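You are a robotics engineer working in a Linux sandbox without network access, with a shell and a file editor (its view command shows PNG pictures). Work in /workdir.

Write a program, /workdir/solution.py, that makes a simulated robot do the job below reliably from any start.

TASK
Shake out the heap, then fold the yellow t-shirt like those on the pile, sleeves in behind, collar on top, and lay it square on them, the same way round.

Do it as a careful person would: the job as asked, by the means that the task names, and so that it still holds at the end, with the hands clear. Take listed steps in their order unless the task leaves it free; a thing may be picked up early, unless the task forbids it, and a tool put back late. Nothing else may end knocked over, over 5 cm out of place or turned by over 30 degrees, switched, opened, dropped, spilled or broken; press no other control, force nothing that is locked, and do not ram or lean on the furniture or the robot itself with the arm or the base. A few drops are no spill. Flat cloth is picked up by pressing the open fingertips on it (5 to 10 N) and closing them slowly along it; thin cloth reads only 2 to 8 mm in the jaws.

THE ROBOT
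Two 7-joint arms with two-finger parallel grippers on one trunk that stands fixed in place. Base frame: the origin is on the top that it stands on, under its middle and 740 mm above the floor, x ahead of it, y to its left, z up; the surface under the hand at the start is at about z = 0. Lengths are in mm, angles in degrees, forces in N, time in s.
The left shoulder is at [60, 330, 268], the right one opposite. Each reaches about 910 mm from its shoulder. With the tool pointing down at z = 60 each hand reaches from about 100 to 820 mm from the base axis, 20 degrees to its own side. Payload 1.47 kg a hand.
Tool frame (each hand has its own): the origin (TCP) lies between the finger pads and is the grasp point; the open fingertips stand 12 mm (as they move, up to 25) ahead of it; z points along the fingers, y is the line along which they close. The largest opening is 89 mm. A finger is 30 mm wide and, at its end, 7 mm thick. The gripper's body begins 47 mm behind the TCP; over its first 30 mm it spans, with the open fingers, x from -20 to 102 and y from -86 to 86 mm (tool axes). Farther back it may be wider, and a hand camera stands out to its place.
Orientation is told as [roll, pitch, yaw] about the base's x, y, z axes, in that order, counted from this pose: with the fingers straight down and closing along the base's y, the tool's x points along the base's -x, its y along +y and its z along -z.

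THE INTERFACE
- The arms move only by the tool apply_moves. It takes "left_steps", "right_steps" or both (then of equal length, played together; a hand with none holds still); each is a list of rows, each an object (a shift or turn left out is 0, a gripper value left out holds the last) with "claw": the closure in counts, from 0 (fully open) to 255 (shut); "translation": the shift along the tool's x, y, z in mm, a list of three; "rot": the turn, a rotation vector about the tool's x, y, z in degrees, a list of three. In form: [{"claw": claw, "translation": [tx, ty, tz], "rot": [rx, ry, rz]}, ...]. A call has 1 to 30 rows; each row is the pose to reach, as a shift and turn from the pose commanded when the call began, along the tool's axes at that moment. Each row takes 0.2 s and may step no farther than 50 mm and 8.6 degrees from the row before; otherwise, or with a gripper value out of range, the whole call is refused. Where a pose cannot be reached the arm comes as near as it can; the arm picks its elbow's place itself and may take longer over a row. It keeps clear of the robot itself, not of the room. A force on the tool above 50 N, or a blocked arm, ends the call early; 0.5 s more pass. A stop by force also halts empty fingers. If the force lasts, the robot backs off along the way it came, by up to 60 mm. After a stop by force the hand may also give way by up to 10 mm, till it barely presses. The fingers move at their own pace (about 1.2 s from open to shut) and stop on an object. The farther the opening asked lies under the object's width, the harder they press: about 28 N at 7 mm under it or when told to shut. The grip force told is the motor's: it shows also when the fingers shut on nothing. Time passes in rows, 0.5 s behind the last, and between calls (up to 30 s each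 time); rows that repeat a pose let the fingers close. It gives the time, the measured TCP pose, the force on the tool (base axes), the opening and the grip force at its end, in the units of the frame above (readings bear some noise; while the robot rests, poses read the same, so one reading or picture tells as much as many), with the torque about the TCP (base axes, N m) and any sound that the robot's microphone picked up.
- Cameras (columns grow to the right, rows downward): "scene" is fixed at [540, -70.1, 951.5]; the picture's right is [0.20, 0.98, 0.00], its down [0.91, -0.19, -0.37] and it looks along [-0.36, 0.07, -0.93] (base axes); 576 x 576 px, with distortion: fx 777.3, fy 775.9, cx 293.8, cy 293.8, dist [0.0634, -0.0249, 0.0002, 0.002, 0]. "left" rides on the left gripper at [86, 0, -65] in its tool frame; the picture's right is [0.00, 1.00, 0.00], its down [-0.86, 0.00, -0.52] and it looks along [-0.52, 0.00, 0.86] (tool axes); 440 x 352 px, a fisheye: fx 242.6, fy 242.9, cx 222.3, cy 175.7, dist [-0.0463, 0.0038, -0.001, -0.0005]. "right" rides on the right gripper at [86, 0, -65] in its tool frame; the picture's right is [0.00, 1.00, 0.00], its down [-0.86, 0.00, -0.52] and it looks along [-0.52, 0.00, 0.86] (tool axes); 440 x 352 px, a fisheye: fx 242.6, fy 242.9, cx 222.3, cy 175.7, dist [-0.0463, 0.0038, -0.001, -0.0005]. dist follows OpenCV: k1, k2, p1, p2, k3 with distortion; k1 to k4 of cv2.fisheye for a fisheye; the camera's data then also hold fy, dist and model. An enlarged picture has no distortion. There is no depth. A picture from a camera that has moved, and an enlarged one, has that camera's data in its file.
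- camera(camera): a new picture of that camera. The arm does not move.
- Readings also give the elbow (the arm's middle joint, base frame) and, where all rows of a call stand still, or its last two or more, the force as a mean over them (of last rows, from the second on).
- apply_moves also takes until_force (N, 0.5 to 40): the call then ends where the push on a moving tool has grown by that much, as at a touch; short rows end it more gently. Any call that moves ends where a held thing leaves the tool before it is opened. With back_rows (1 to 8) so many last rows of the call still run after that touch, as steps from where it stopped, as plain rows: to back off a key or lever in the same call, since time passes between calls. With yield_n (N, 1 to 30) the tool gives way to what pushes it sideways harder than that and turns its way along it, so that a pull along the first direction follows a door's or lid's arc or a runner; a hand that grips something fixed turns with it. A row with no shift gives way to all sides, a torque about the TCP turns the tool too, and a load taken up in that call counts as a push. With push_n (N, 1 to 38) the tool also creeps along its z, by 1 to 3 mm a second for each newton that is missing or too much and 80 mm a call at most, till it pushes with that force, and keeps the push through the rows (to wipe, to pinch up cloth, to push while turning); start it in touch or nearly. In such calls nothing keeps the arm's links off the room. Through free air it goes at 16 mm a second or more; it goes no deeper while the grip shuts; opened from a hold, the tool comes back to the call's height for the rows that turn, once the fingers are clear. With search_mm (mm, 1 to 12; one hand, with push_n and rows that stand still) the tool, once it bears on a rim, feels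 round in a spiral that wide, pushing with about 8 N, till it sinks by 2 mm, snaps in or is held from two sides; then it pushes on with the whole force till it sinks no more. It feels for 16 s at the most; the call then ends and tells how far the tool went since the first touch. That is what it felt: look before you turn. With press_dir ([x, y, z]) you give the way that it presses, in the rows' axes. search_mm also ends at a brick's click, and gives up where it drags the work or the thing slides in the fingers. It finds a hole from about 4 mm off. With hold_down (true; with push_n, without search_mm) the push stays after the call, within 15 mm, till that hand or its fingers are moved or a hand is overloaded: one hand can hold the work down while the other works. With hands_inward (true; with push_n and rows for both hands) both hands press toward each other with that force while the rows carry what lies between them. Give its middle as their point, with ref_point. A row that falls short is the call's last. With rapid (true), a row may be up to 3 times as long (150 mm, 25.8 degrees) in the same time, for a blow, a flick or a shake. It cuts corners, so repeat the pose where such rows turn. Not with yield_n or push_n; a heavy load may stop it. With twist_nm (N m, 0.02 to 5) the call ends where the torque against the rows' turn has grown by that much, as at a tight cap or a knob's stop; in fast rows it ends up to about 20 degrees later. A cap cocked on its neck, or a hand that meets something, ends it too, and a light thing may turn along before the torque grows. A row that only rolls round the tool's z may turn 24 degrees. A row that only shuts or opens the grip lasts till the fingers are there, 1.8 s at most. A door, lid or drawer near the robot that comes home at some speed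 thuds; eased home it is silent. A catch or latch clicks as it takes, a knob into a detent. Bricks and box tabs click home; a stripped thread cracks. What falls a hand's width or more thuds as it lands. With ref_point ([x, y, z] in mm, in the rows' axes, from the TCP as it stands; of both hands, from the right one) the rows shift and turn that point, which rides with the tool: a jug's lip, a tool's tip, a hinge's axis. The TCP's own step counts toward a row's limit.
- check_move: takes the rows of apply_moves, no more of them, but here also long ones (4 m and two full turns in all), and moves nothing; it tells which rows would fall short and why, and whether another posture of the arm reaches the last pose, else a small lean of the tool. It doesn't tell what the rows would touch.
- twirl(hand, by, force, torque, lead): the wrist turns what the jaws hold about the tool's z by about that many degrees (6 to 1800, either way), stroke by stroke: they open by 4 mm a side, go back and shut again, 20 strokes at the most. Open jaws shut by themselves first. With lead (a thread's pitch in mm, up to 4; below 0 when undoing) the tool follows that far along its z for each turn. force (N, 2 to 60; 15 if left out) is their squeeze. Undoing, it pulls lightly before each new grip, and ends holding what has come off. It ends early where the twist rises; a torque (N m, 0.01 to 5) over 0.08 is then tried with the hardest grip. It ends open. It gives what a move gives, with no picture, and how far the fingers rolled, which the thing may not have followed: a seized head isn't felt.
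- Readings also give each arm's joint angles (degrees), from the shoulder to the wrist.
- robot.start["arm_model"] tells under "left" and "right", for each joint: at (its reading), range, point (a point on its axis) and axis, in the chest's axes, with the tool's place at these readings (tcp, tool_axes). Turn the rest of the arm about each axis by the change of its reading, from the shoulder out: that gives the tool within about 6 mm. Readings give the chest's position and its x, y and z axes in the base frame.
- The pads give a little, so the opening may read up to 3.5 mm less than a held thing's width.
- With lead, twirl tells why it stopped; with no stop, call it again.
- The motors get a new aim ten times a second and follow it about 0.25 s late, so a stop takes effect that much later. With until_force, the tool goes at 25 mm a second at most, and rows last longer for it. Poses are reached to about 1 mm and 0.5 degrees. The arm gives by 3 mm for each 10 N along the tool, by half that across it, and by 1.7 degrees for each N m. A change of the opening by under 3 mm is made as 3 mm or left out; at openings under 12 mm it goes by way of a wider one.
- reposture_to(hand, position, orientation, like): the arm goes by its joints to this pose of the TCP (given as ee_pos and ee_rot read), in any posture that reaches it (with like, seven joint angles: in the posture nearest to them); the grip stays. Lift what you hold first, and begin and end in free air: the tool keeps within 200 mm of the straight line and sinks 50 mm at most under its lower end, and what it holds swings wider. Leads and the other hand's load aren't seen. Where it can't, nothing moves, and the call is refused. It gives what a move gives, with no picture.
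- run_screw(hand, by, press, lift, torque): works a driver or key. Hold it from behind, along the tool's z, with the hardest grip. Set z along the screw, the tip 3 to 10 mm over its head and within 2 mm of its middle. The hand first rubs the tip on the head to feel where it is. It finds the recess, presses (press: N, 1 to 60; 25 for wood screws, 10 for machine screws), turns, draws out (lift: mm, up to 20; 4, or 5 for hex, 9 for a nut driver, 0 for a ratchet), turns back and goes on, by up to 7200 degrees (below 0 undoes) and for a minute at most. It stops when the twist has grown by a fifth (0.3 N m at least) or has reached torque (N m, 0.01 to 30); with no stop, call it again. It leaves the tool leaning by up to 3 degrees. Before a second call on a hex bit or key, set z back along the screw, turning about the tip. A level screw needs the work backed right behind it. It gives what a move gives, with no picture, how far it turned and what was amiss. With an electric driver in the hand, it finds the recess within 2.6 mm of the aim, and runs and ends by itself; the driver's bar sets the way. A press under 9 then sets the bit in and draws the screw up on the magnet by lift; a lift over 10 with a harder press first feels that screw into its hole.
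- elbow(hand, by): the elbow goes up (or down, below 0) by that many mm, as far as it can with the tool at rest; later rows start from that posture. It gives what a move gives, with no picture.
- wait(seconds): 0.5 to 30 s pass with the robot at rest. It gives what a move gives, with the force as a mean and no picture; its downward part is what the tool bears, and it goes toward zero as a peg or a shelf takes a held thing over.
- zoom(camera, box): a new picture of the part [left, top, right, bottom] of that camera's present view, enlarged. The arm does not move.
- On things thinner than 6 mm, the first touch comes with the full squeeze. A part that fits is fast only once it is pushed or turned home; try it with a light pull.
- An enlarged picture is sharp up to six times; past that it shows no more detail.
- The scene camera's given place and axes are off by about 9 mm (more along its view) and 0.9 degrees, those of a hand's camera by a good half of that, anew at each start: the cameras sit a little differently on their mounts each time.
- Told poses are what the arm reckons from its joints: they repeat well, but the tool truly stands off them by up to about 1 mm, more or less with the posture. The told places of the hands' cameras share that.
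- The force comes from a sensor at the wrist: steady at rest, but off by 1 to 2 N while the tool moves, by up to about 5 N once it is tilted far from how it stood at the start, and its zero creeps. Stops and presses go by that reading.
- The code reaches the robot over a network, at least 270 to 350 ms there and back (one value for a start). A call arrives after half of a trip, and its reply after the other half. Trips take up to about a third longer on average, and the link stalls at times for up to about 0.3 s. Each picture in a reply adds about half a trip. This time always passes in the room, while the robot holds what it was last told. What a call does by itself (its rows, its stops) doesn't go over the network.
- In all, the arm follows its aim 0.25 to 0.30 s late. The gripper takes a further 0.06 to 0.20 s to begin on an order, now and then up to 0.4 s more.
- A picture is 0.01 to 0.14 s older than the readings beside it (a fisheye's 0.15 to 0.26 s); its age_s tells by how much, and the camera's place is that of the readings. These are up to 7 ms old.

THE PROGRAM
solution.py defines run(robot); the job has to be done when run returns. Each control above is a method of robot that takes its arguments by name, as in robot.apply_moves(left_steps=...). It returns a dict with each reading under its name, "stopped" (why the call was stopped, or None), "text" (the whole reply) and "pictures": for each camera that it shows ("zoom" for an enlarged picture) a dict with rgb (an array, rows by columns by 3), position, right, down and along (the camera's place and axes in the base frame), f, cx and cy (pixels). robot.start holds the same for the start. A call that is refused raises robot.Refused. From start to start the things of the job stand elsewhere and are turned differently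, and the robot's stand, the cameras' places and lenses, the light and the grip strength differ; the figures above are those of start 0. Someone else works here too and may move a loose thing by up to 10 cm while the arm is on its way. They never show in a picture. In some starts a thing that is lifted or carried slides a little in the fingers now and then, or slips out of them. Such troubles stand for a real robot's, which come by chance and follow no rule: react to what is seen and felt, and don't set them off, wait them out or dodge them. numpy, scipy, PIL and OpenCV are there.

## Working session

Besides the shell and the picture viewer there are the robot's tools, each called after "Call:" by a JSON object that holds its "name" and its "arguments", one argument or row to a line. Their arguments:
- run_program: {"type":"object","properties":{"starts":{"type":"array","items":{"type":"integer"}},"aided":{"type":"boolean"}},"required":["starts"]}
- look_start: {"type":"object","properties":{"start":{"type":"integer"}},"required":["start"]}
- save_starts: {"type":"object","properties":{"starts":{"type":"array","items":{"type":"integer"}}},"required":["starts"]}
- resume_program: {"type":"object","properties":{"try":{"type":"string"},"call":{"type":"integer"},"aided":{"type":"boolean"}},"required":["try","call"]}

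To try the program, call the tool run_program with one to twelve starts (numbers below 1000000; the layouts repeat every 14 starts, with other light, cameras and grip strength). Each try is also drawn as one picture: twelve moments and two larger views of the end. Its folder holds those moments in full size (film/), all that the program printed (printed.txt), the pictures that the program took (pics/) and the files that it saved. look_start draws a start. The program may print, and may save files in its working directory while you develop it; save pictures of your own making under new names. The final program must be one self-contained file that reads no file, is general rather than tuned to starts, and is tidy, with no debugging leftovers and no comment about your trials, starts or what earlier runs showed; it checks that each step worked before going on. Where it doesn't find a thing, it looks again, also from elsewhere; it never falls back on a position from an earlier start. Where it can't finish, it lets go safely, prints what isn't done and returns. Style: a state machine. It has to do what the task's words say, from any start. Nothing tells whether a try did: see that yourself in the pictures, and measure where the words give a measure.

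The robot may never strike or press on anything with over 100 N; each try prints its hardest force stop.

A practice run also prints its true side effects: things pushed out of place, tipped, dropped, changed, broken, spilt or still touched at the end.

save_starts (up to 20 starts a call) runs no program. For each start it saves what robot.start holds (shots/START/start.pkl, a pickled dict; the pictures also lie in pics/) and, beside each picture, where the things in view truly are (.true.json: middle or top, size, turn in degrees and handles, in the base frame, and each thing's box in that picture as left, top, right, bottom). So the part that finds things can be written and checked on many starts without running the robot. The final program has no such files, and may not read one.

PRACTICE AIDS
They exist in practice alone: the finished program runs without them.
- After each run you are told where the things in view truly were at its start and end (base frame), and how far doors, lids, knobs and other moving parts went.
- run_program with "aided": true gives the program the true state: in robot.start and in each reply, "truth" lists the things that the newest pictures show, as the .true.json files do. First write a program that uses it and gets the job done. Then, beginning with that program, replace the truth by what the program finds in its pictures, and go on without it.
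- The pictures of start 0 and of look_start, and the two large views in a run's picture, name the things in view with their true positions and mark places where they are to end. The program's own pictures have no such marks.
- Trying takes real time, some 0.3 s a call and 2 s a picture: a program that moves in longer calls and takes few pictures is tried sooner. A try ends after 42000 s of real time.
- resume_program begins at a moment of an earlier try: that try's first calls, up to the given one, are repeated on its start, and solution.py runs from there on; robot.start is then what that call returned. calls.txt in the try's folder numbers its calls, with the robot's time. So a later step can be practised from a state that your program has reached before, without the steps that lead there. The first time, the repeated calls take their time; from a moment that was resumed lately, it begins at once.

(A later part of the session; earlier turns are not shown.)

View /tmp/m0.png

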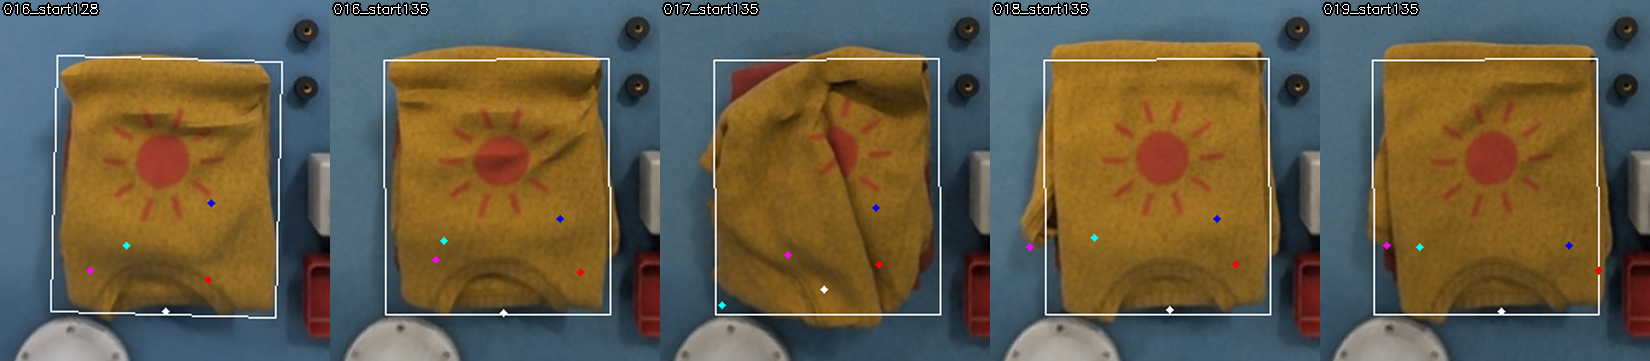

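```bash
cd /workdir; wc -l src/*.py; cat build.sh; cat src/p0_head.py; cat src/p1_motion.py
```

```text
   51 src/p0_head.py
  364 src/p1_motion.py
  359 src/p2_vision.py
  714 src/p3_task.py
 1488 total
#!/bin/bash
# build.sh final | build.sh dev [extra.py]
cd /workdir
if [ "$1" = final ]; then cat src/p?_*.py > solution.py; else cat src/p?_*.py dev/hook.py $2 > solution.py; fi
"""Shake out the yellow t-shirt, fold it like those on the pile and lay it on them.

Lengths are in mm and angles in degrees. Work is done in the table's frame: the base frame turned
about z so that x points straight at the table's far edge.
"""
import itertools
from collections import Counter
from contextlib import suppress
from dataclasses import dataclass, field, replace

import cv2
import numpy as np
from scipy.spatial.transform import Rotation

HANDS = ("left", "right")
SIDE = {"left": 1, "right": -1}
OTHER = {"left": "right", "right": "left"}


def unit(v):
    return np.asarray(v, float) / (np.linalg.norm(v) + 1e-9)


def bearing(v):
    return float(np.degrees(np.arctan2(v[1], v[0])))


def heading(angle):
    return np.array([np.cos(np.radians(angle)), np.sin(np.radians(angle))])


def leftward(v):
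    return np.array([-v[1], v[0]])


def turned(v, angle):
    return heading(bearing(v) + angle) * np.linalg.norm(v)


def nearest(angle, to, period=360):
    """The angle that equals `angle` up to whole periods and lies nearest to `to`."""
    return to + (angle - to + period / 2) % period - period / 2


def angle_between(a, b):
    return nearest(bearing(b) - bearing(a), 0)


class Setback(Exception):
    """A step did not work; the scene has to be looked at anew."""


# ---------------------------------------------------------------------------------------------
# Arms: a model that foresees postures and clearances, and the moves built on it.
# A pose is [x, y, z, lean x, lean y, yaw]: where the fingertips are and which way they point.

TOOL_DOWN = np.diag([-1.0, 1.0, -1.0])
FINGER = 25.0           # fingertips ahead of the TCP
FINGER_CORNER = 11.0    # half the width of a fingertip
ELBOW_RANGE = (42, 178)
WANTED_GAP = 22.0
WALL = 680.0            # free room behind the table's far edge
MOST_ROWS = 30
HAND_BALLS = np.array([  # x, y, z from the fingertips in tool axes, and radius
    [0, 0, -272, 48], [0, 0, -210, 42], [0, 0, -155, 42], [0, 28, -112, 38], [0, -28, -112, 38],
    [88, 0, -97, 24], [52, 0, -125, 14], [0, 44, -62, 24], [0, -44, -62, 24], [0, 0, -24, 26]], float)
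BALL_RADII = np.r_[82, 82, 74, 74, 55, 55, 56, 56, 50, 48, 48, 48, 48, HAND_BALLS[:, 3]]
STAND, UPPER_ARM, WRIST, HAND = 4, 6, 10, 13    # where these parts end or begin among the balls
MAST_BALLS = np.array([[0, 0, 15, 56], [8, 0, 62, 46]]
                      + [[-5 - 0.07 * h, 0, 100 + h, 30] for h in range(0, 650, 50)], float)
LEAN_GRID = np.array([(a, b) for a in range(-32, 33, 8) for b in range(-32, 33, 8)
                      if np.hypot(a, b) <= 34], float)
MOST_LEAN = 66.0
PILE_TOP = 40.0


def tool_axes(poses):
    poses = np.atleast_2d(poses)
    zero = np.zeros(len(poses))
    lean = Rotation.from_rotvec(np.c_[poses[:, 4], -poses[:, 3], zero], degrees=True)
    yaw = Rotation.from_rotvec(np.c_[zero, zero, poses[:, 5]], degrees=True)
    return (lean * yaw).as_matrix() @ TOOL_DOWN


def tcp_of(pose):
    """The TCP that brings the lowest corner of the fingertips to the pose's height."""
    axes = tool_axes(pose)[0]
    return pose[:3] - FINGER * axes[:, 2] + [0, 0, FINGER_CORNER * abs(axes[2, 0])]


def gaps(centres, radii, other_centres, other_radii):
    """Smallest gap between each set of balls and each of the other sets."""
    a = centres.reshape(-1, 3).astype(np.float32)
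    b = other_centres.reshape(-1, 3).astype(np.float32)
    square = (a * a).sum(1)[:, None] + (b * b).sum(1) - 2 * a @ b.T
    apart = np.sqrt(np.maximum(square, 0)).reshape(len(centres), len(radii), len(other_centres), -1)
    return ((apart - other_radii.astype(np.float32)).min(3) - radii[:, None]).min(1)


def arm_gaps(left_balls, right_balls):
    """The gaps between postures of the two arms, with room for elbows and wrists to stray."""
    padded = np.r_[BALL_RADII[UPPER_ARM:HAND] + 12, BALL_RADII[HAND:]]
    return np.minimum(gaps(left_balls, BALL_RADII, right_balls, BALL_RADII),
                      gaps(left_balls[:, UPPER_ARM:], padded, right_balls[:, UPPER_ARM:], padded))


class Arm:
    """Kinematics of one arm, for many postures at once."""

    def __init__(self, model, chest, frame):
        self.zero = np.array(model["at"], float)
        self.limits = np.array(model["range"], float)
        self.limits[3] = ELBOW_RANGE
        self.points = (np.array(model["point"]) + chest) @ frame.T
        self.axes = np.array([unit(a) for a in model["axis"]]) @ frame.T
        self.tool = frame @ np.array(model["tool_axes"]).T
        self.tip = frame @ (np.array(model["tcp"]) + chest) + FINGER * self.tool[:, 2]
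        self.skews = np.array([np.cross(np.eye(3), a) for a in self.axes])
        self.shoulder = self.points[0]

    def chain(self, joints):
        turn = np.radians(joints - self.zero)[:, :, None, None]
        steps = np.eye(3) + np.sin(turn) * self.skews + (1 - np.cos(turn)) * (self.skews @ self.skews)
        rot = np.broadcast_to(np.eye(3), (len(joints), 3, 3))
        place, last = np.zeros((len(joints), 3)), np.zeros(3)
        points, axes = [], []
        for i in range(7):
            place = place + rot @ (self.points[i] - last)
            last = self.points[i]
            points.append(place)
            axes.append(rot @ self.axes[i])
            rot = rot @ steps[:, i]
        return np.stack(points, 1), np.stack(axes, 1), place + rot @ (self.tip - last), rot @ self.tool

    def follow(self, joints, start, goals, pieces=4):
        """The postures in which straight moves to the goal poses end, and by how far they miss."""
        joints = np.tile(joints, (len(goals), 1))
        for share in [*np.linspace(0, 1, pieces + 1)[1:], 1, 1]:
            poses = start + share * (goals - start)
            points, axes, tip, tool = self.chain(joints)
            twist = np.cross(tool, tool_axes(poses), axis=1).sum(2) / 2
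            error = np.c_[(poses[:, :3] - tip) / 300, twist]
            jacobian = np.concatenate([np.cross(axes, tip[:, None] - points) / 300, axes], 2)
            gram = jacobian.transpose(0, 2, 1) @ jacobian + 2e-3 * np.eye(6)
            joints = joints + np.degrees(jacobian @ np.linalg.solve(gram, error[..., None]))[..., 0]
        return joints, 300 * np.linalg.norm(error, axis=1)

    def upright(self, pose):
        """The posture with the elbow on top that reaches a pose."""
        azimuth = bearing(pose[:2] - self.shoulder[:2])
        joints = np.array([0.0, 0, 0, 110, 0, 70, 0])
        joints[0] = self.axes[0, 2] * (azimuth - bearing(self.chain(joints[None])[2][0] - self.shoulder))
        seed = np.r_[self.chain(joints[None])[2][0], 0, 0, azimuth + 180]
        return self.follow(joints, seed, pose[None], 12)[0][0]

    def easy_lean(self, xy):
        """The hand leans to reach far out, and the other way to work close to its own stand."""
        out = np.asarray(xy) - self.shoulder[:2]
        return unit(out) * np.interp(np.linalg.norm(out), [90, 230, 620, 905], [-45, 0, 0, 58])

    def balls(self, joints):
        points, axes, tip, tool = self.chain(joints)
        shoulder, bend, elbow, wrist = (points[:, i] for i in (0, 2, 3, 4))
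        forearm = ((wrist - elbow) * axes[:, 4]).sum(1)[:, None] * axes[:, 4]
        arm = [shoulder * [1, 1, 0.2], shoulder * [1, 1, 0.55],
               shoulder + 48 * axes[:, 1], shoulder - 48 * axes[:, 1],
               0.62 * shoulder + 0.38 * bend, 0.3 * shoulder + 0.7 * bend,
               elbow + 35 * axes[:, 3], elbow - 35 * axes[:, 3],
               wrist - 0.75 * forearm, wrist - 0.5 * forearm, wrist - 0.25 * forearm,
               wrist + 28 * axes[:, 5], wrist - 28 * axes[:, 5]]
        hand = tip[:, None] + HAND_BALLS[:, :3] @ tool.transpose(0, 2, 1)
        return np.concatenate([np.stack(arm, 1), hand], 1)


@dataclass
class Aim:
    """Where one hand is to go. The lean is only a wish; without one the hand keeps its lean."""
    xy: object
    z: float
    yaw: float
    lean: object = (0, 0)
    level: bool = False     # both fingertips have to stay equally high


@dataclass
class Leg:
    """A straight stretch of motion of one or both hands."""
    aims: dict = field(default_factory=dict)
    jaws: dict = field(default_factory=dict)    # openings
    pace: float = 46                            # mm a row
    rest: int = 0                               # rows to stay at the end


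@dataclass
class Plan:
    poses: dict
    joints: dict
    stations: list = field(default_factory=list)    # (leg, the poses along it)
    cost: float = 0.0
    worst: float = np.inf                           # least clearance, or less if out of reach
    safe: bool = True


class Arms:
    """Plans and plays the moves of both arms."""

    def __init__(self, robot):
        self.robot = robot
        self.reading = robot.start
        self.jaws = {hand: 89.0 for hand in HANDS}
        self.set_room(0.0, None, None)

    def set_room(self, angle, edge, pile):
        """Turn the frame to the table; its far edge and the pile bound the free room."""
        start = self.robot.start
        self.frame = Rotation.from_euler("z", -angle, degrees=True).as_matrix()
        self.arm = {h: Arm(start["arm_model"][h], np.array(start["chest position"]), self.frame)
                    for h in HANDS}
        self.mast = MAST_BALLS[:, :3] @ self.frame.T
        self.edge, self.pile = edge, pile
        self.pose = {h: self.measured(h) for h in HANDS}

    def joints(self, hand):
        return np.array(self.reading[hand + "_joint angles"], float)

    def opening(self, hand):
        return self.reading[hand + "_opening"]

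    def measured(self, hand, yaw_near=None):
        rot = Rotation.from_euler("xyz", self.reading[hand + "_ee_rot"], degrees=True).as_matrix()
        axes = self.frame @ rot @ TOOL_DOWN
        tip = self.frame @ self.reading[hand + "_ee_pos"] + FINGER * axes[:, 2]
        tip[2] -= FINGER_CORNER * abs(axes[2, 0])
        lean = unit(axes[:2, 2]) * np.degrees(np.arctan2(np.hypot(*axes[:2, 2]), -axes[2, 2]))
        spin = TOOL_DOWN @ tool_axes(np.r_[tip, lean, 0])[0].T @ axes @ TOOL_DOWN
        if yaw_near is None:
            yaw_near = self.easy_yaw(hand, tip) + SIDE[hand] * self.joints(hand)[6]
        return np.r_[tip, lean, nearest(bearing(spin[:, 0]), yaw_near)]

    def easy_yaw(self, hand, xy):
        """The yaw at which the wrist is in the middle of its range."""
        return bearing(np.asarray(xy)[:2] - self.arm[hand].shoulder[:2]) + 180

    def yaws(self, hand, xy, closing):
        """The two yaws at which the fingers close along a direction."""
        first = nearest(bearing(closing) - 90, self.easy_yaw(hand, xy), 180)
        return first, nearest(first + 180, self.easy_yaw(hand, xy))

    def room_gap(self, balls):
        """Clearance of each posture from the table, the things on it, the wall and its own stand."""
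        moving, radii = balls[:, STAND:], BALL_RADII[STAND:]
        gap = gaps(moving, radii, self.mast[None], MAST_BALLS[:, 3])[:, 0]
        own = np.linalg.norm(balls[:, WRIST:, None] - balls[:, None, :STAND], axis=3)
        gap = np.minimum(gap, (own - BALL_RADII[WRIST:, None] - BALL_RADII[:STAND]).min((1, 2)))
        own = np.linalg.norm(balls[:, HAND:, None] - balls[:, None, STAND:UPPER_ARM], axis=3)
        gap = np.minimum(gap, (own - BALL_RADII[HAND:, None] - BALL_RADII[STAND:UPPER_ARM]).min((1, 2)) + 8)
        above = moving[..., 2] - radii
        gap = np.minimum(gap, above[:, :-1].min(1) + 8)
        if self.pile is not None:
            beyond = self.pile.centre[1] - moving[..., 1] + radii
            behind = moving[..., 0] - radii - (self.edge - WALL)
            low = np.maximum(150 - beyond, above - 120)
            tall = np.maximum(380 - beyond, above - 500)
            back = np.maximum.reduce([200 - beyond, above - 320, behind - 280])
            pile = 3 * np.maximum(self.pile.outside(moving[..., :2]) - radii - 6, above - PILE_TOP + 14)
            gap = np.minimum(gap, np.minimum.reduce([behind, low, tall, back, pile]).min(1))
        return gap

    def _choices(self, hand, plan, aim):
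        """Candidate poses for a hand's next station with their postures, balls, costs and margins."""
        arm, pose, joints = self.arm[hand], plan.poses[hand], plan.joints[hand]
        if aim is None:
            return pose[None], joints[None], arm.balls(joints[None]), np.zeros(1), np.full(1, np.inf)
        if aim.lean is None:
            leans = wish = pose[None, 3:5]
        elif aim.level:
            wish = aim.lean
            leans = np.arange(-56, 57, 4.0)[:, None] * heading(aim.yaw)
        else:
            wish = aim.lean
            leans = LEAN_GRID + wish
            leans = leans[np.linalg.norm(leans, axis=1) < MOST_LEAN]
        goals = np.array([[*aim.xy, aim.z, *lean, aim.yaw] for lean in leans])
        postures, miss = arm.follow(joints, pose, goals)
        balls = arm.balls(postures)
        slack = np.minimum(postures - arm.limits[:, 0], arm.limits[:, 1] - postures).min(1)
        margin = np.minimum.reduce([self.room_gap(balls), 4 * slack, 30 - 5 * miss])
        cost = (((leans - wish) / 20) ** 2 + ((leans - pose[3:5]) / 30) ** 2).sum(1)
        cost += (((postures - joints) / 80) ** 2).sum(1) + (np.maximum(WANTED_GAP - margin, 0) / 7) ** 2
        return goals, postures, balls, cost, margin

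    def clearance(self):
        balls = [self.arm[h].balls(self.joints(h)[None]) for h in HANDS]
        return min(arm_gaps(*balls)[0, 0], *(self.room_gap(b)[0] for b in balls))

    def plan(self, legs, least=-9):
        """Choose the leans along some legs so that the arms reach and stay clear."""
        plan = Plan(dict(self.pose), {h: self.joints(h) for h in HANDS})
        least = min(least, self.clearance() - 3)
        for leg in legs:
            start = dict(plan.poses)
            shifts = {h: np.r_[a.xy, a.z, a.yaw] - start[h][[0, 1, 2, 5]] for h, a in leg.aims.items()}
            pieces = max([1] + [round(np.linalg.norm(s * [1, 1, 1, 2]) / 100) for s in shifts.values()])
            poses = []
            for share in np.arange(1, pieces + 1) / pieces:
                aims = {}
                for h, a in leg.aims.items():
                    x, y, z, yaw = start[h][[0, 1, 2, 5]] + share * shifts[h]
                    lean = None if a.lean is None else self.arm[h].easy_lean((x, y)) + a.lean
                    aims[h] = Aim((x, y), z, yaw, lean, a.level and share == 1)
                left, right = (self._choices(h, plan, aims.get(h)) for h in HANDS)
                between = arm_gaps(left[2], right[2])
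                cost = left[3][:, None] + right[3] + (np.maximum(WANTED_GAP - between, 0) / 7) ** 2
                i, j = np.unravel_index(cost.argmin(), cost.shape)
                joints = {"left": left[1][i], "right": right[1][j]}
                passing = arm_gaps(*(self.arm[h].balls(np.linspace(plan.joints[h], joints[h], 5)[1:])
                                     for h in HANDS))
                plan.poses, plan.joints = {"left": left[0][i], "right": right[0][j]}, joints
                plan.cost += cost[i, j]
                plan.worst = min(plan.worst, passing.diagonal().min(), left[4][i], right[4][j])
                if plan.worst < least:
                    plan.safe = False
                    return plan
                poses.append(plan.poses)
            plan.stations.append((leg, poses))
        return plan

    def best(self, options, legs_of, least=0):
        """The option whose legs are the easiest for the arms, or None if none is safe."""
        plans = [self.plan(legs_of(option), least) for option in options]
        costs = [(plan.cost, i) for i, plan in enumerate(plans) if plan.safe]
        return options[min(costs)[1]] if costs else None

    def first_clear(self, ways, least):
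        """The first of some lists of legs that keeps a clearance, or else the last one."""
        for legs in ways:
            if self.plan(legs, least).worst >= least:
                break
        return legs

    def move(self, legs, **stops):
        plan = self.plan(legs)
        if not plan.safe:
            raise Setback("a move is out of reach or too tight")
        hands = [h for h in HANDS if any(h in leg.aims or h in leg.jaws for leg in legs)]
        rows, last = [], self.pose
        turn_limit = 22 if stops.get("rapid") else 7.8
        for leg, stations in plan.stations:
            line = [last] + stations
            lengths = [max(max(np.linalg.norm(tcp_of(b[h]) - tcp_of(a[h])) / leg.pace,
                               np.linalg.norm(b[h][3:] - a[h][3:]) / turn_limit, 1e-3) for h in hands)
                       for a, b in zip(line, stations)]
            marks = np.r_[0, np.cumsum(lengths)]
            count = max(1, int(np.ceil(marks[-1] - 0.01)))
            for mark in np.r_[np.linspace(0, marks[-1], count + 1)[1:], [marks[-1]] * leg.rest]:
                poses = {h: np.array([np.interp(mark, marks, values)
                                      for values in zip(*(p[h] for p in line))]) for h in hands}
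                rows.append((poses, leg.jaws))
            last = stations[-1]
        size = int(np.ceil(len(rows) / np.ceil(len(rows) / MOST_ROWS)))
        for first in range(0, len(rows), size):
            if self._play(rows[first:first + size], stops):
                return True
        return False

    def _play(self, rows, stops):
        """Send one call's rows; tells whether it ended at the force asked for."""
        steps = {}
        for hand in rows[0][0]:
            axes, tcp = tool_axes(self.pose[hand])[0], tcp_of(self.pose[hand])
            steps[hand + "_steps"] = []
            for poses, jaws in rows:
                turn = Rotation.from_matrix(axes.T @ tool_axes(poses[hand])[0])
                row = {"translation": (axes.T @ (tcp_of(poses[hand]) - tcp)).tolist(),
                       "rot": turn.as_rotvec(degrees=True).tolist()}
                if hand in jaws:
                    self.jaws[hand] = jaws[hand]
                    row["claw"] = int(round(np.interp(jaws[hand], [0, 8.1, 88.8], [255, 230, 0])))
                steps[hand + "_steps"].append(row)
        self.reading = self.robot.apply_moves(**steps, **stops)
        stopped, short = self.reading["stopped"], False
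        for hand, goal in rows[-1][0].items():
            pose = self.measured(hand, goal[5])
            missed = np.linalg.norm((pose - goal) * [1, 1, 0.4, 2, 2, 2]) > 10
            self.pose[hand] = self.measured(hand) if missed else pose if stopped else goal
            short |= missed
        if stopped and "until_force" in stops and "left the tool" not in stopped:
            return True
        if stopped or short:
            raise Setback(stopped or "an arm fell short")
        return False

    def swing_gap(self, hand, posture, other_posture):
        """The least clearance while an arm goes to a posture by its joints."""
        way = self.arm[hand].balls(np.linspace(self.joints(hand), posture, 12))
        other = self.arm[OTHER[hand]].balls(other_posture[None])
        return min(gaps(way, BALL_RADII, other, BALL_RADII)[1:].min(), self.room_gap(way)[1:].min() + 10)

    def settle(self, hand, pose):
        """Bring an empty hand to a pose by its joints, with the elbow on top, unless it stands so."""
        posture = self.arm[hand].upright(pose)
        if np.abs(posture - self.joints(hand)).max() < 12:
            return True
        if self.swing_gap(hand, posture, self.joints(OTHER[hand])) < 0:
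            return False
        rot = Rotation.from_matrix(self.frame.T @ tool_axes(pose)[0] @ TOOL_DOWN)
        try:
            self.reading = self.robot.reposture_to(
                hand=hand, position=(self.frame.T @ tcp_of(pose)).tolist(),
                orientation=rot.as_euler("xyz", degrees=True).tolist(), like=posture.tolist())
        except self.robot.Refused:
            return False
        self.pose[hand] = self.measured(hand)
        return not self.reading["stopped"]
```

```bash
cd /workdir; cat src/p2_vision.py
```

```text
# ---------------------------------------------------------------------------------------------
# Seeing: pictures are redrawn as maps of a level plane, and shapes are measured on these.

MAP_CORNER = np.array([660.0, 560.0])   # x and y of a map's first pixel
MAP_SIZE = (960, 540)
PIXEL = 1.5
YELLOW, RED = (11, 32, 135), (-12, 9, 105)      # ranges of hue, and the least saturation
HEM_PER_WIDTH = 1.69                    # a shirt's width, in widths of a folded one
SHOULDER_PER_WIDTH = 0.66               # and the length of its shoulder, out to the line of its side


def to_pixels(xy):
    return ((MAP_CORNER - np.asarray(xy)) / PIXEL)[..., ::-1]


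def to_plane(pixels):
    return MAP_CORNER - np.asarray(pixels, float)[..., ::-1] * PIXEL


def disc(radius):
    size = 2 * int(radius / PIXEL) + 1
    return cv2.getStructuringElement(cv2.MORPH_ELLIPSE, (size, size))


def plane_to_picture(picture, frame, height):
    """The homography from a map's pixels to those of an enlarged picture."""
    axes = np.array([picture["right"], picture["down"], picture["along"]]) @ frame.T
    lens = np.array([[picture["f"], 0, picture["cx"]], [0, picture["f"], picture["cy"]], [0, 0, 1]])
    corner = np.r_[MAP_CORNER, height] - frame @ picture["position"]
    return lens @ axes @ np.c_[[0, -PIXEL, 0], [-PIXEL, 0, 0], corner]


def remounted(picture, error):
    """A picture's camera data set right by the turn and shift of the camera on its mount."""
    axes = np.array([picture["right"], picture["down"], picture["along"]])
    right, down, along = Rotation.from_rotvec(error[:3], degrees=True).as_matrix() @ axes
    return {**picture, "right": right, "down": down, "along": along,
            "position": picture["position"] + error[3:] @ axes}


class View:
    """An enlarged picture as a map of the plane at some height."""

    def __init__(self, picture, frame, height):
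        self.rgb = cv2.warpPerspective(
            np.ascontiguousarray(picture["rgb"]), plane_to_picture(picture, frame, height), MAP_SIZE,
            flags=cv2.INTER_LINEAR | cv2.WARP_INVERSE_MAP)
        self.hue, self.colour, self.light = cv2.split(
            cv2.cvtColor(cv2.GaussianBlur(self.rgb, (3, 3), 0), cv2.COLOR_RGB2HSV))

    def tinted(self, low, high, colour):
        hue = (self.hue.astype(int) - low) % 180 <= high - low
        return (hue & (self.colour > colour) & (self.light > 22)).astype(np.uint8)

    def shapes(self, mask):
        mask = cv2.morphologyEx(mask, cv2.MORPH_CLOSE, disc(3))
        mask = cv2.morphologyEx(mask, cv2.MORPH_OPEN, disc(3))
        contours = cv2.findContours(mask, cv2.RETR_EXTERNAL, cv2.CHAIN_APPROX_NONE)[0]
        contours = [c for c in contours if cv2.contourArea(c) * PIXEL ** 2 > 6000]
        return sorted((Shape(c) for c in contours), key=lambda s: -s.area)

    def shirt(self):
        return next(iter(self.shapes(self.tinted(*YELLOW))), None)

    def pile(self):
        """The red shape that is most like a folded shirt."""
        for shape in self.shapes(self.tinted(*RED)):
            if 170 < shape.size.min() and shape.size.max() < 300 and shape.fill > 0.8:
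                return shape
        return None

    def print_area(self, shape):
        """How much of the red print on the shirt's front shows within a shape."""
        return float((self.tinted(*RED) & cv2.erode(shape.mask, disc(9))).sum()) * PIXEL ** 2

    def pile_beside(self, shape):
        """How far the pile shows beside a shape that lies on it."""
        both = self.shapes(self.tinted(*RED) | cv2.dilate(shape.mask, disc(3)))
        return shape.outside(min(both, key=lambda s: s.outside(shape.centre)).points).max()

    def collar_way(self, shape):
        """The way from a folded shirt's middle to the side with the collar's seams, and how clearly."""
        light = np.log(self.light + 8.0)
        seams = np.maximum(cv2.GaussianBlur(light, (0, 0), 4) - cv2.GaussianBlur(light, (0, 0), 1.2), 0)
        inner = np.argwhere(cv2.erode(shape.mask, disc(16)))
        offsets, values = to_plane(inner[:, ::-1]) - shape.centre, seams[tuple(inner.T)]
        ways = [heading(shape.angle + turn) for turn in (0, 90, 180, 270)]
        scores = [np.mean(values[(offsets @ w > 35) & (np.abs(offsets @ leftward(w)) < 45)] ** 2) for w in ways]
        order = np.argsort(scores)
        return ways[order[-1]], scores[order[-1]] / scores[order[-2]]


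def far_edge(views):
    """Bearing and distance of the line at which the blue top ends over the green floor."""
    points, normals = [], []
    for view in views:
        blue = cv2.GaussianBlur(view.tinted(88, 125, 35).astype(np.float32), (0, 0), 2.5)
        green = cv2.GaussianBlur(view.tinted(36, 87, 35).astype(np.float32), (0, 0), 2.5)
        at = np.nonzero((np.abs(blue - green) < 0.25) & (blue + green > 0.7))
        points.append(to_plane(np.c_[at[1], at[0]]))
        normals.append(np.stack([slope[at] for slope in np.gradient(blue - green)], 1))
    points, normals = np.vstack(points), np.vstack(normals)
    normals /= np.linalg.norm(normals, axis=1, keepdims=True) + 1e-9
    best = np.zeros(len(points), bool)
    for angle in np.arange(-65, 65.5, 1.0):
        distance = points @ heading(angle)
        facing = (normals @ heading(angle) > 0.9) & (distance > 250)
        if facing.any():
            counts = np.convolve(np.bincount((distance[facing] / 4).astype(int)), np.ones(3), "same")
            on_line = facing & (np.abs(distance - 4 * counts.argmax() - 2) < 6)
            best = on_line if on_line.sum() > best.sum() else best
    if best.sum() < 150:
        return None
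    dx, dy, x, y = cv2.fitLine(points[best].astype(np.float32), cv2.DIST_HUBER, 0, 0.01, 0.01).ravel()
    angle = nearest(bearing((dx, dy)) - 90, 0, 180)
    return angle, float(np.array([x, y]) @ heading(angle))


def mount_errors(shots, frame, edge):
    """How each hand's camera sits on its mount: the errors with which all maps of the table agree."""
    spread = np.array([0.6, 0.6, 0.6, 4.0, 4.0, 4.0])
    ahead = to_plane(np.c_[np.zeros(MAP_SIZE[1]), np.arange(MAP_SIZE[1])])[:, :1]
    errors = {hand: np.zeros(6) for hand in HANDS}

    def marks(picture, blur):
        """Where the top is blue and where it bears light lines, and where it is bare enough to tell."""
        view = View(picture, frame, 0)
        blue, green = view.tinted(86, 115, 45), view.tinted(36, 85, 30)
        blue &= view.light > 0.6 * np.median(view.light[blue > 0])
        bare = cv2.erode(cv2.morphologyEx(blue | green, cv2.MORPH_CLOSE, disc(3)), disc(6))
        bare = (bare * (ahead > 75) * (ahead < edge + 40)).astype(np.float32)
        light = np.log(view.light + np.float32(8))
        lines = np.clip(8 * (light - cv2.medianBlur(light, 5)), 0, 1) * (ahead < edge - 12)
        layers = np.dstack([blue * bare, lines * bare, bare]).astype(np.float32)
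        layers = cv2.GaussianBlur(layers, (0, 0), blur / PIXEL)
        return layers[..., :2] / (layers[..., 2:] + 1e-4), layers[..., 2] > 0.7

    for blur in (14, 14, 8, 8, 4, 4, 2.5, 2.5, 2.5):
        step = max(2, int(blur / PIXEL / 1.5))
        rows, columns = np.mgrid[0:MAP_SIZE[1]:step, 0:MAP_SIZE[0]:step]
        pixels = np.stack([columns, rows], -1).astype(float)
        maps = []
        for hand, raw in shots:
            picture = remounted(raw, errors[hand])
            values, seen = marks(picture, blur)
            down, across = (slope[::step, ::step] for slope in np.gradient(values, axis=(0, 1)))
            back = np.linalg.inv(plane_to_picture(picture, frame, 0))
            change = np.zeros(rows.shape + (2, 12), np.float32)
            for k, nudge in enumerate(np.diag(spread)):
                moved = back @ plane_to_picture(remounted(raw, errors[hand] + nudge), frame, 0)
                flow = cv2.perspectiveTransform(pixels, moved) - pixels
                change[..., 6 * HANDS.index(hand) + k] = across * flow[..., :1] + down * flow[..., 1:]
            maps.append((values[::step, ::step], seen[::step, ::step], change))
        slopes, misfits = [], []
        for (values, seen, change), (values2, seen2, change2) in itertools.combinations(maps, 2):
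            both = seen & seen2
            slopes.append((change[both] - change2[both]).reshape(-1, 12))
            misfits.append((values[both] - values2[both]).ravel())
        slopes, misfits = np.vstack(slopes), np.concatenate(misfits)
        weighted = slopes.T * (4 / (1 + (misfits / 0.25) ** 2))
        now = np.concatenate([errors[hand] / spread for hand in HANDS])
        now -= np.linalg.solve(weighted @ slopes + np.eye(12), weighted @ misfits + now)
        errors = {"left": now[:6] * spread, "right": now[6:] * spread}
    return errors


@dataclass
class Tip:
    index: int      # of its point in the outline
    xy: object
    way: object     # where it points
    cover: float    # the cloth's share of a disc round it


@dataclass
class Edge:
    left: Tip       # as seen from inside the shape
    right: Tip
    out: object
    span: float
    dent: float
    bulge: float


@dataclass
class Neck:
    xy: object
    up: object
    misfit: float

    def side_line(self, side, half_shirt):
        out = side * leftward(self.up)
        return Line(out, self.xy @ out + half_shirt)


class Shape:
    """The outline of a piece of cloth."""

    def __init__(self, contour):
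        self.mask = cv2.drawContours(np.zeros(MAP_SIZE[::-1], np.uint8), [contour], -1, 1, -1)
        self.pixels = contour[:, 0]
        self.points = to_plane(self.pixels)
        self.area = cv2.contourArea(contour) * PIXEL ** 2
        centre, size, self.angle = cv2.minAreaRect(self.points.astype(np.float32))
        self.centre, self.size = np.array(centre), np.array(size)
        self.fill = self.area / self.size.prod()

    def outside(self, xy):
        """How far points lie outside the rectangle round the shape."""
        axes = np.array([heading(self.angle), heading(self.angle + 90)])
        return (np.abs((xy - self.centre) @ axes.T) - self.size / 2).max(-1)

    def tips(self, radius=50):
        """The corners and points that stand out, the sharpest first."""
        kernel = disc(radius).astype(np.float32)
        cover = cv2.filter2D(self.mask.astype(np.float32), -1, kernel / kernel.sum())
        cover = cover[self.pixels[:, 1], self.pixels[:, 0]]
        cloth = to_plane(np.argwhere(self.mask)[:, ::-1])
        tips = []
        for i in np.argsort(cover):
            if cover[i] > 0.42:
                break
            if all(np.linalg.norm(self.points[i] - tip.xy) > radius for tip in tips):
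                near = cloth[np.linalg.norm(cloth - self.points[i], axis=1) < radius]
                tips.append(Tip(i, self.points[i], unit(self.points[i] - near.mean(0)), cover[i]))
        return tips

    def end(self, way):
        """The tip that lies farthest one way."""
        index = np.argmax(self.points @ way)
        xy = self.points[index]
        near = self.points[np.linalg.norm(self.points - xy, axis=1) < 50]
        return Tip(index, xy, unit(xy - near.mean(0)), 0.0)

    def reach(self, way, across):
        """How far the outline goes one way, at some offsets to the left of that way."""
        depth, offset = self.points @ way, self.points @ leftward(way)
        return np.array([depth[np.abs(offset - a) < 2].max(initial=-1e4) for a in np.atleast_1d(across)])

    def side(self, way, start, end):
        """The straight line fitted to the outline's side that faces one way, between two points."""
        across = np.linspace(start @ leftward(way), end @ leftward(way), 24)
        depth = self.reach(way, across)
        slope, level = np.polyfit(across, depth, 1)
        normal = unit(way - slope * leftward(way))
        return Line(normal, level * (normal @ way), np.abs(depth - slope * across - level).max())

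    def neck(self, up, across, half, search=60):
        """The collar's middle near some offset: the outline dips there and is mirrored about it."""
        steps = np.arange(0, half, 3.0)
        for _ in range(2):
            offsets = across + np.arange(-search - half, search + half, 1.5)
            depth = self.reach(up, offsets)
            fits = []
            for centre in across + np.arange(-search, search, 1.5):
                left, right = (np.interp(centre + side * steps, offsets, depth) for side in (1, -1))
                slope = (left - right) @ steps / (2 * steps @ steps)
                mean = (left + right) / 2
                dip = mean[(steps > 40) & (steps < 70)].max() - mean[0]
                misfit = np.abs(left - right - 2 * slope * steps).mean() - 0.2 * np.std(mean)
                if min(left.min(), right.min()) > -1e3 and 4 < dip < 35:
                    fits.append((misfit, centre, slope, left[0]))
            if not fits:
                return None
            misfit, centre, slope, level = min(fits)
            xy = up * level + leftward(up) * centre
            up = unit(up - slope * leftward(up))
            across, search = xy @ leftward(up), 20
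        return Neck(xy, up, misfit) if misfit < 1.5 else None

    def far_neck(self):
        """The neck of a shirt whose shoulders lie open on the side away from the robot."""
        ups = [heading(angle) for angle in (-20, 0, 20)]
        necks = [self.neck(up, self.centre @ leftward(up), 115, 150) for up in ups]
        return min((n for n in necks if n and n.up[0] > 0.7), key=lambda n: n.misfit, default=None)

    def edges(self):
        """Each two tips, with the way that the outline between them faces and how far it strays."""
        tips = sorted(self.tips(), key=lambda tip: tip.index)
        for a, b in itertools.permutations(tips, 2):
            part = np.roll(self.points, -a.index, 0)[:(b.index - a.index) % len(self.points) + 1]
            out = -leftward(unit(b.xy - a.xy))
            stray = (part - a.xy) @ out
            yield Edge(b, a, out, np.linalg.norm(b.xy - a.xy), -stray.min(), stray.max())

    def hem(self, width):
        """The straight edge of about this length that has a square corner at each end."""
        def square(tip, way):
            return 0.19 < tip.cover < 0.34 and tip.way @ unit(way) > 0.9

        found = [e for e in self.edges() if abs(e.span / width - 1) < 0.12 and max(e.dent, e.bulge) < 22
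                 and square(e.left, e.out + leftward(e.out)) and square(e.right, e.out - leftward(e.out))]
        return min(found, key=lambda e: max(e.dent, e.bulge) + 100 * abs(e.span / width - 1), default=None)

    def free_edges(self):
        """The edges away from the robot whose ends may be two neighbouring corners, the likeliest first."""
        found = [e for e in self.edges() if 195 < e.span < 500 and e.out[0] > -0.4 and e.dent < 45 and e.bulge < 90]
        return sorted(found, key=lambda e: e.left.cover + e.right.cover - 0.15 * e.out[0]
                      + (4 * e.dent + e.bulge - e.span) / 1000)


@dataclass
class Line:
    normal: object
    level: float
    rough: float = 0.0      # the outline's largest distance from it

    def shifted(self, by):
        return Line(self.normal, self.level + by)

    def beyond(self, xy):
        return np.asarray(xy) @ self.normal - self.level

    def meet(self, other):
        return np.linalg.solve([self.normal, other.normal], [self.level, other.level])


class Packet:
    """A shirt that is folded in half, with its collar about some way."""

    def __init__(self, shape, way):
        self.way = heading(nearest(shape.angle, bearing(way), 90))
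        depth, left = shape.points @ self.way, leftward(self.way)
        self.fold = shape.side(-self.way, shape.centre - 70 * left, shape.centre + 70 * left)
        start, middle, end = (self.way * at for at in (depth.min() + 20, depth.min() + 140, depth.max() - 65))
        self.sides = [shape.side(out, start, middle) for out in (left, -left)]      # left and right of that way
        self.rough = max(self.fold.rough, *(shape.side(out, start, end).rough for out in (left, -left)))
        self.length, self.width = np.ptp(depth), np.ptp(shape.points @ left)


class Crosswise:
    """A shirt that lies along the table's edge with its hem to the right."""

    def __init__(self, shape, folded_width, sides_folded=False):
        self.out = np.array([1.0, 0])
        for _ in range(2):
            self.axis = leftward(self.out)
            first, self.top = (shape.points @ self.axis).min(), (shape.points @ self.axis).max()
            start, shoulder, armpit = (self.axis * at for at in (first + 45, self.top - 60, self.top - 245))
            self.near = shape.side(-self.out, start, shoulder)
            self.far = shape.side(self.out, start, shoulder if sides_folded else armpit)
            self.out = unit(self.far.normal - self.near.normal * sides_folded)
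        self.axis = leftward(self.out)
        first, self.top = (shape.points @ self.axis).min(), (shape.points @ self.axis).max()
        corner = self.far.meet(Line(self.axis, first))
        self.hem = shape.side(-self.axis, corner - 25 * self.out, corner - 175 * self.out)
        self.length = self.top - self.hem.meet(self.far.shifted(-100)) @ self.axis
        self.widths = [-self.near.beyond(self.far.meet(Line(self.axis, at))) for at in (first + 30, self.top - 50)]
        self.beyond = self.far.beyond(shape.points).max()      # the sleeve, or what sticks out
        self.hem_skew = abs(angle_between(self.hem.normal, -self.axis))
        self.taper = abs(angle_between(self.far.normal, -self.near.normal))
        neck = shape.neck(self.axis, self.near.level - folded_width / 2, 75, 45)
        self.collar = -float(self.near.beyond(neck.xy)) if neck else np.inf     # from the near side
        far_half = self.far.beyond(shape.points) > -HEM_PER_WIDTH * folded_width / 2
        off_peak = shape.points - shape.points[np.argmax(np.where(far_half, shape.points @ self.axis, -np.inf))]
        on_shoulder = np.abs(np.linalg.norm(off_peak, axis=1) - SHOULDER_PER_WIDTH * folded_width) < 2
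        shoulder = shape.points[np.argmax(np.where(on_shoulder, off_peak @ self.out, -np.inf))]
        self.sleeve_seam = Line(self.far.normal, shoulder @ self.far.normal)    # the far side's line up there
```

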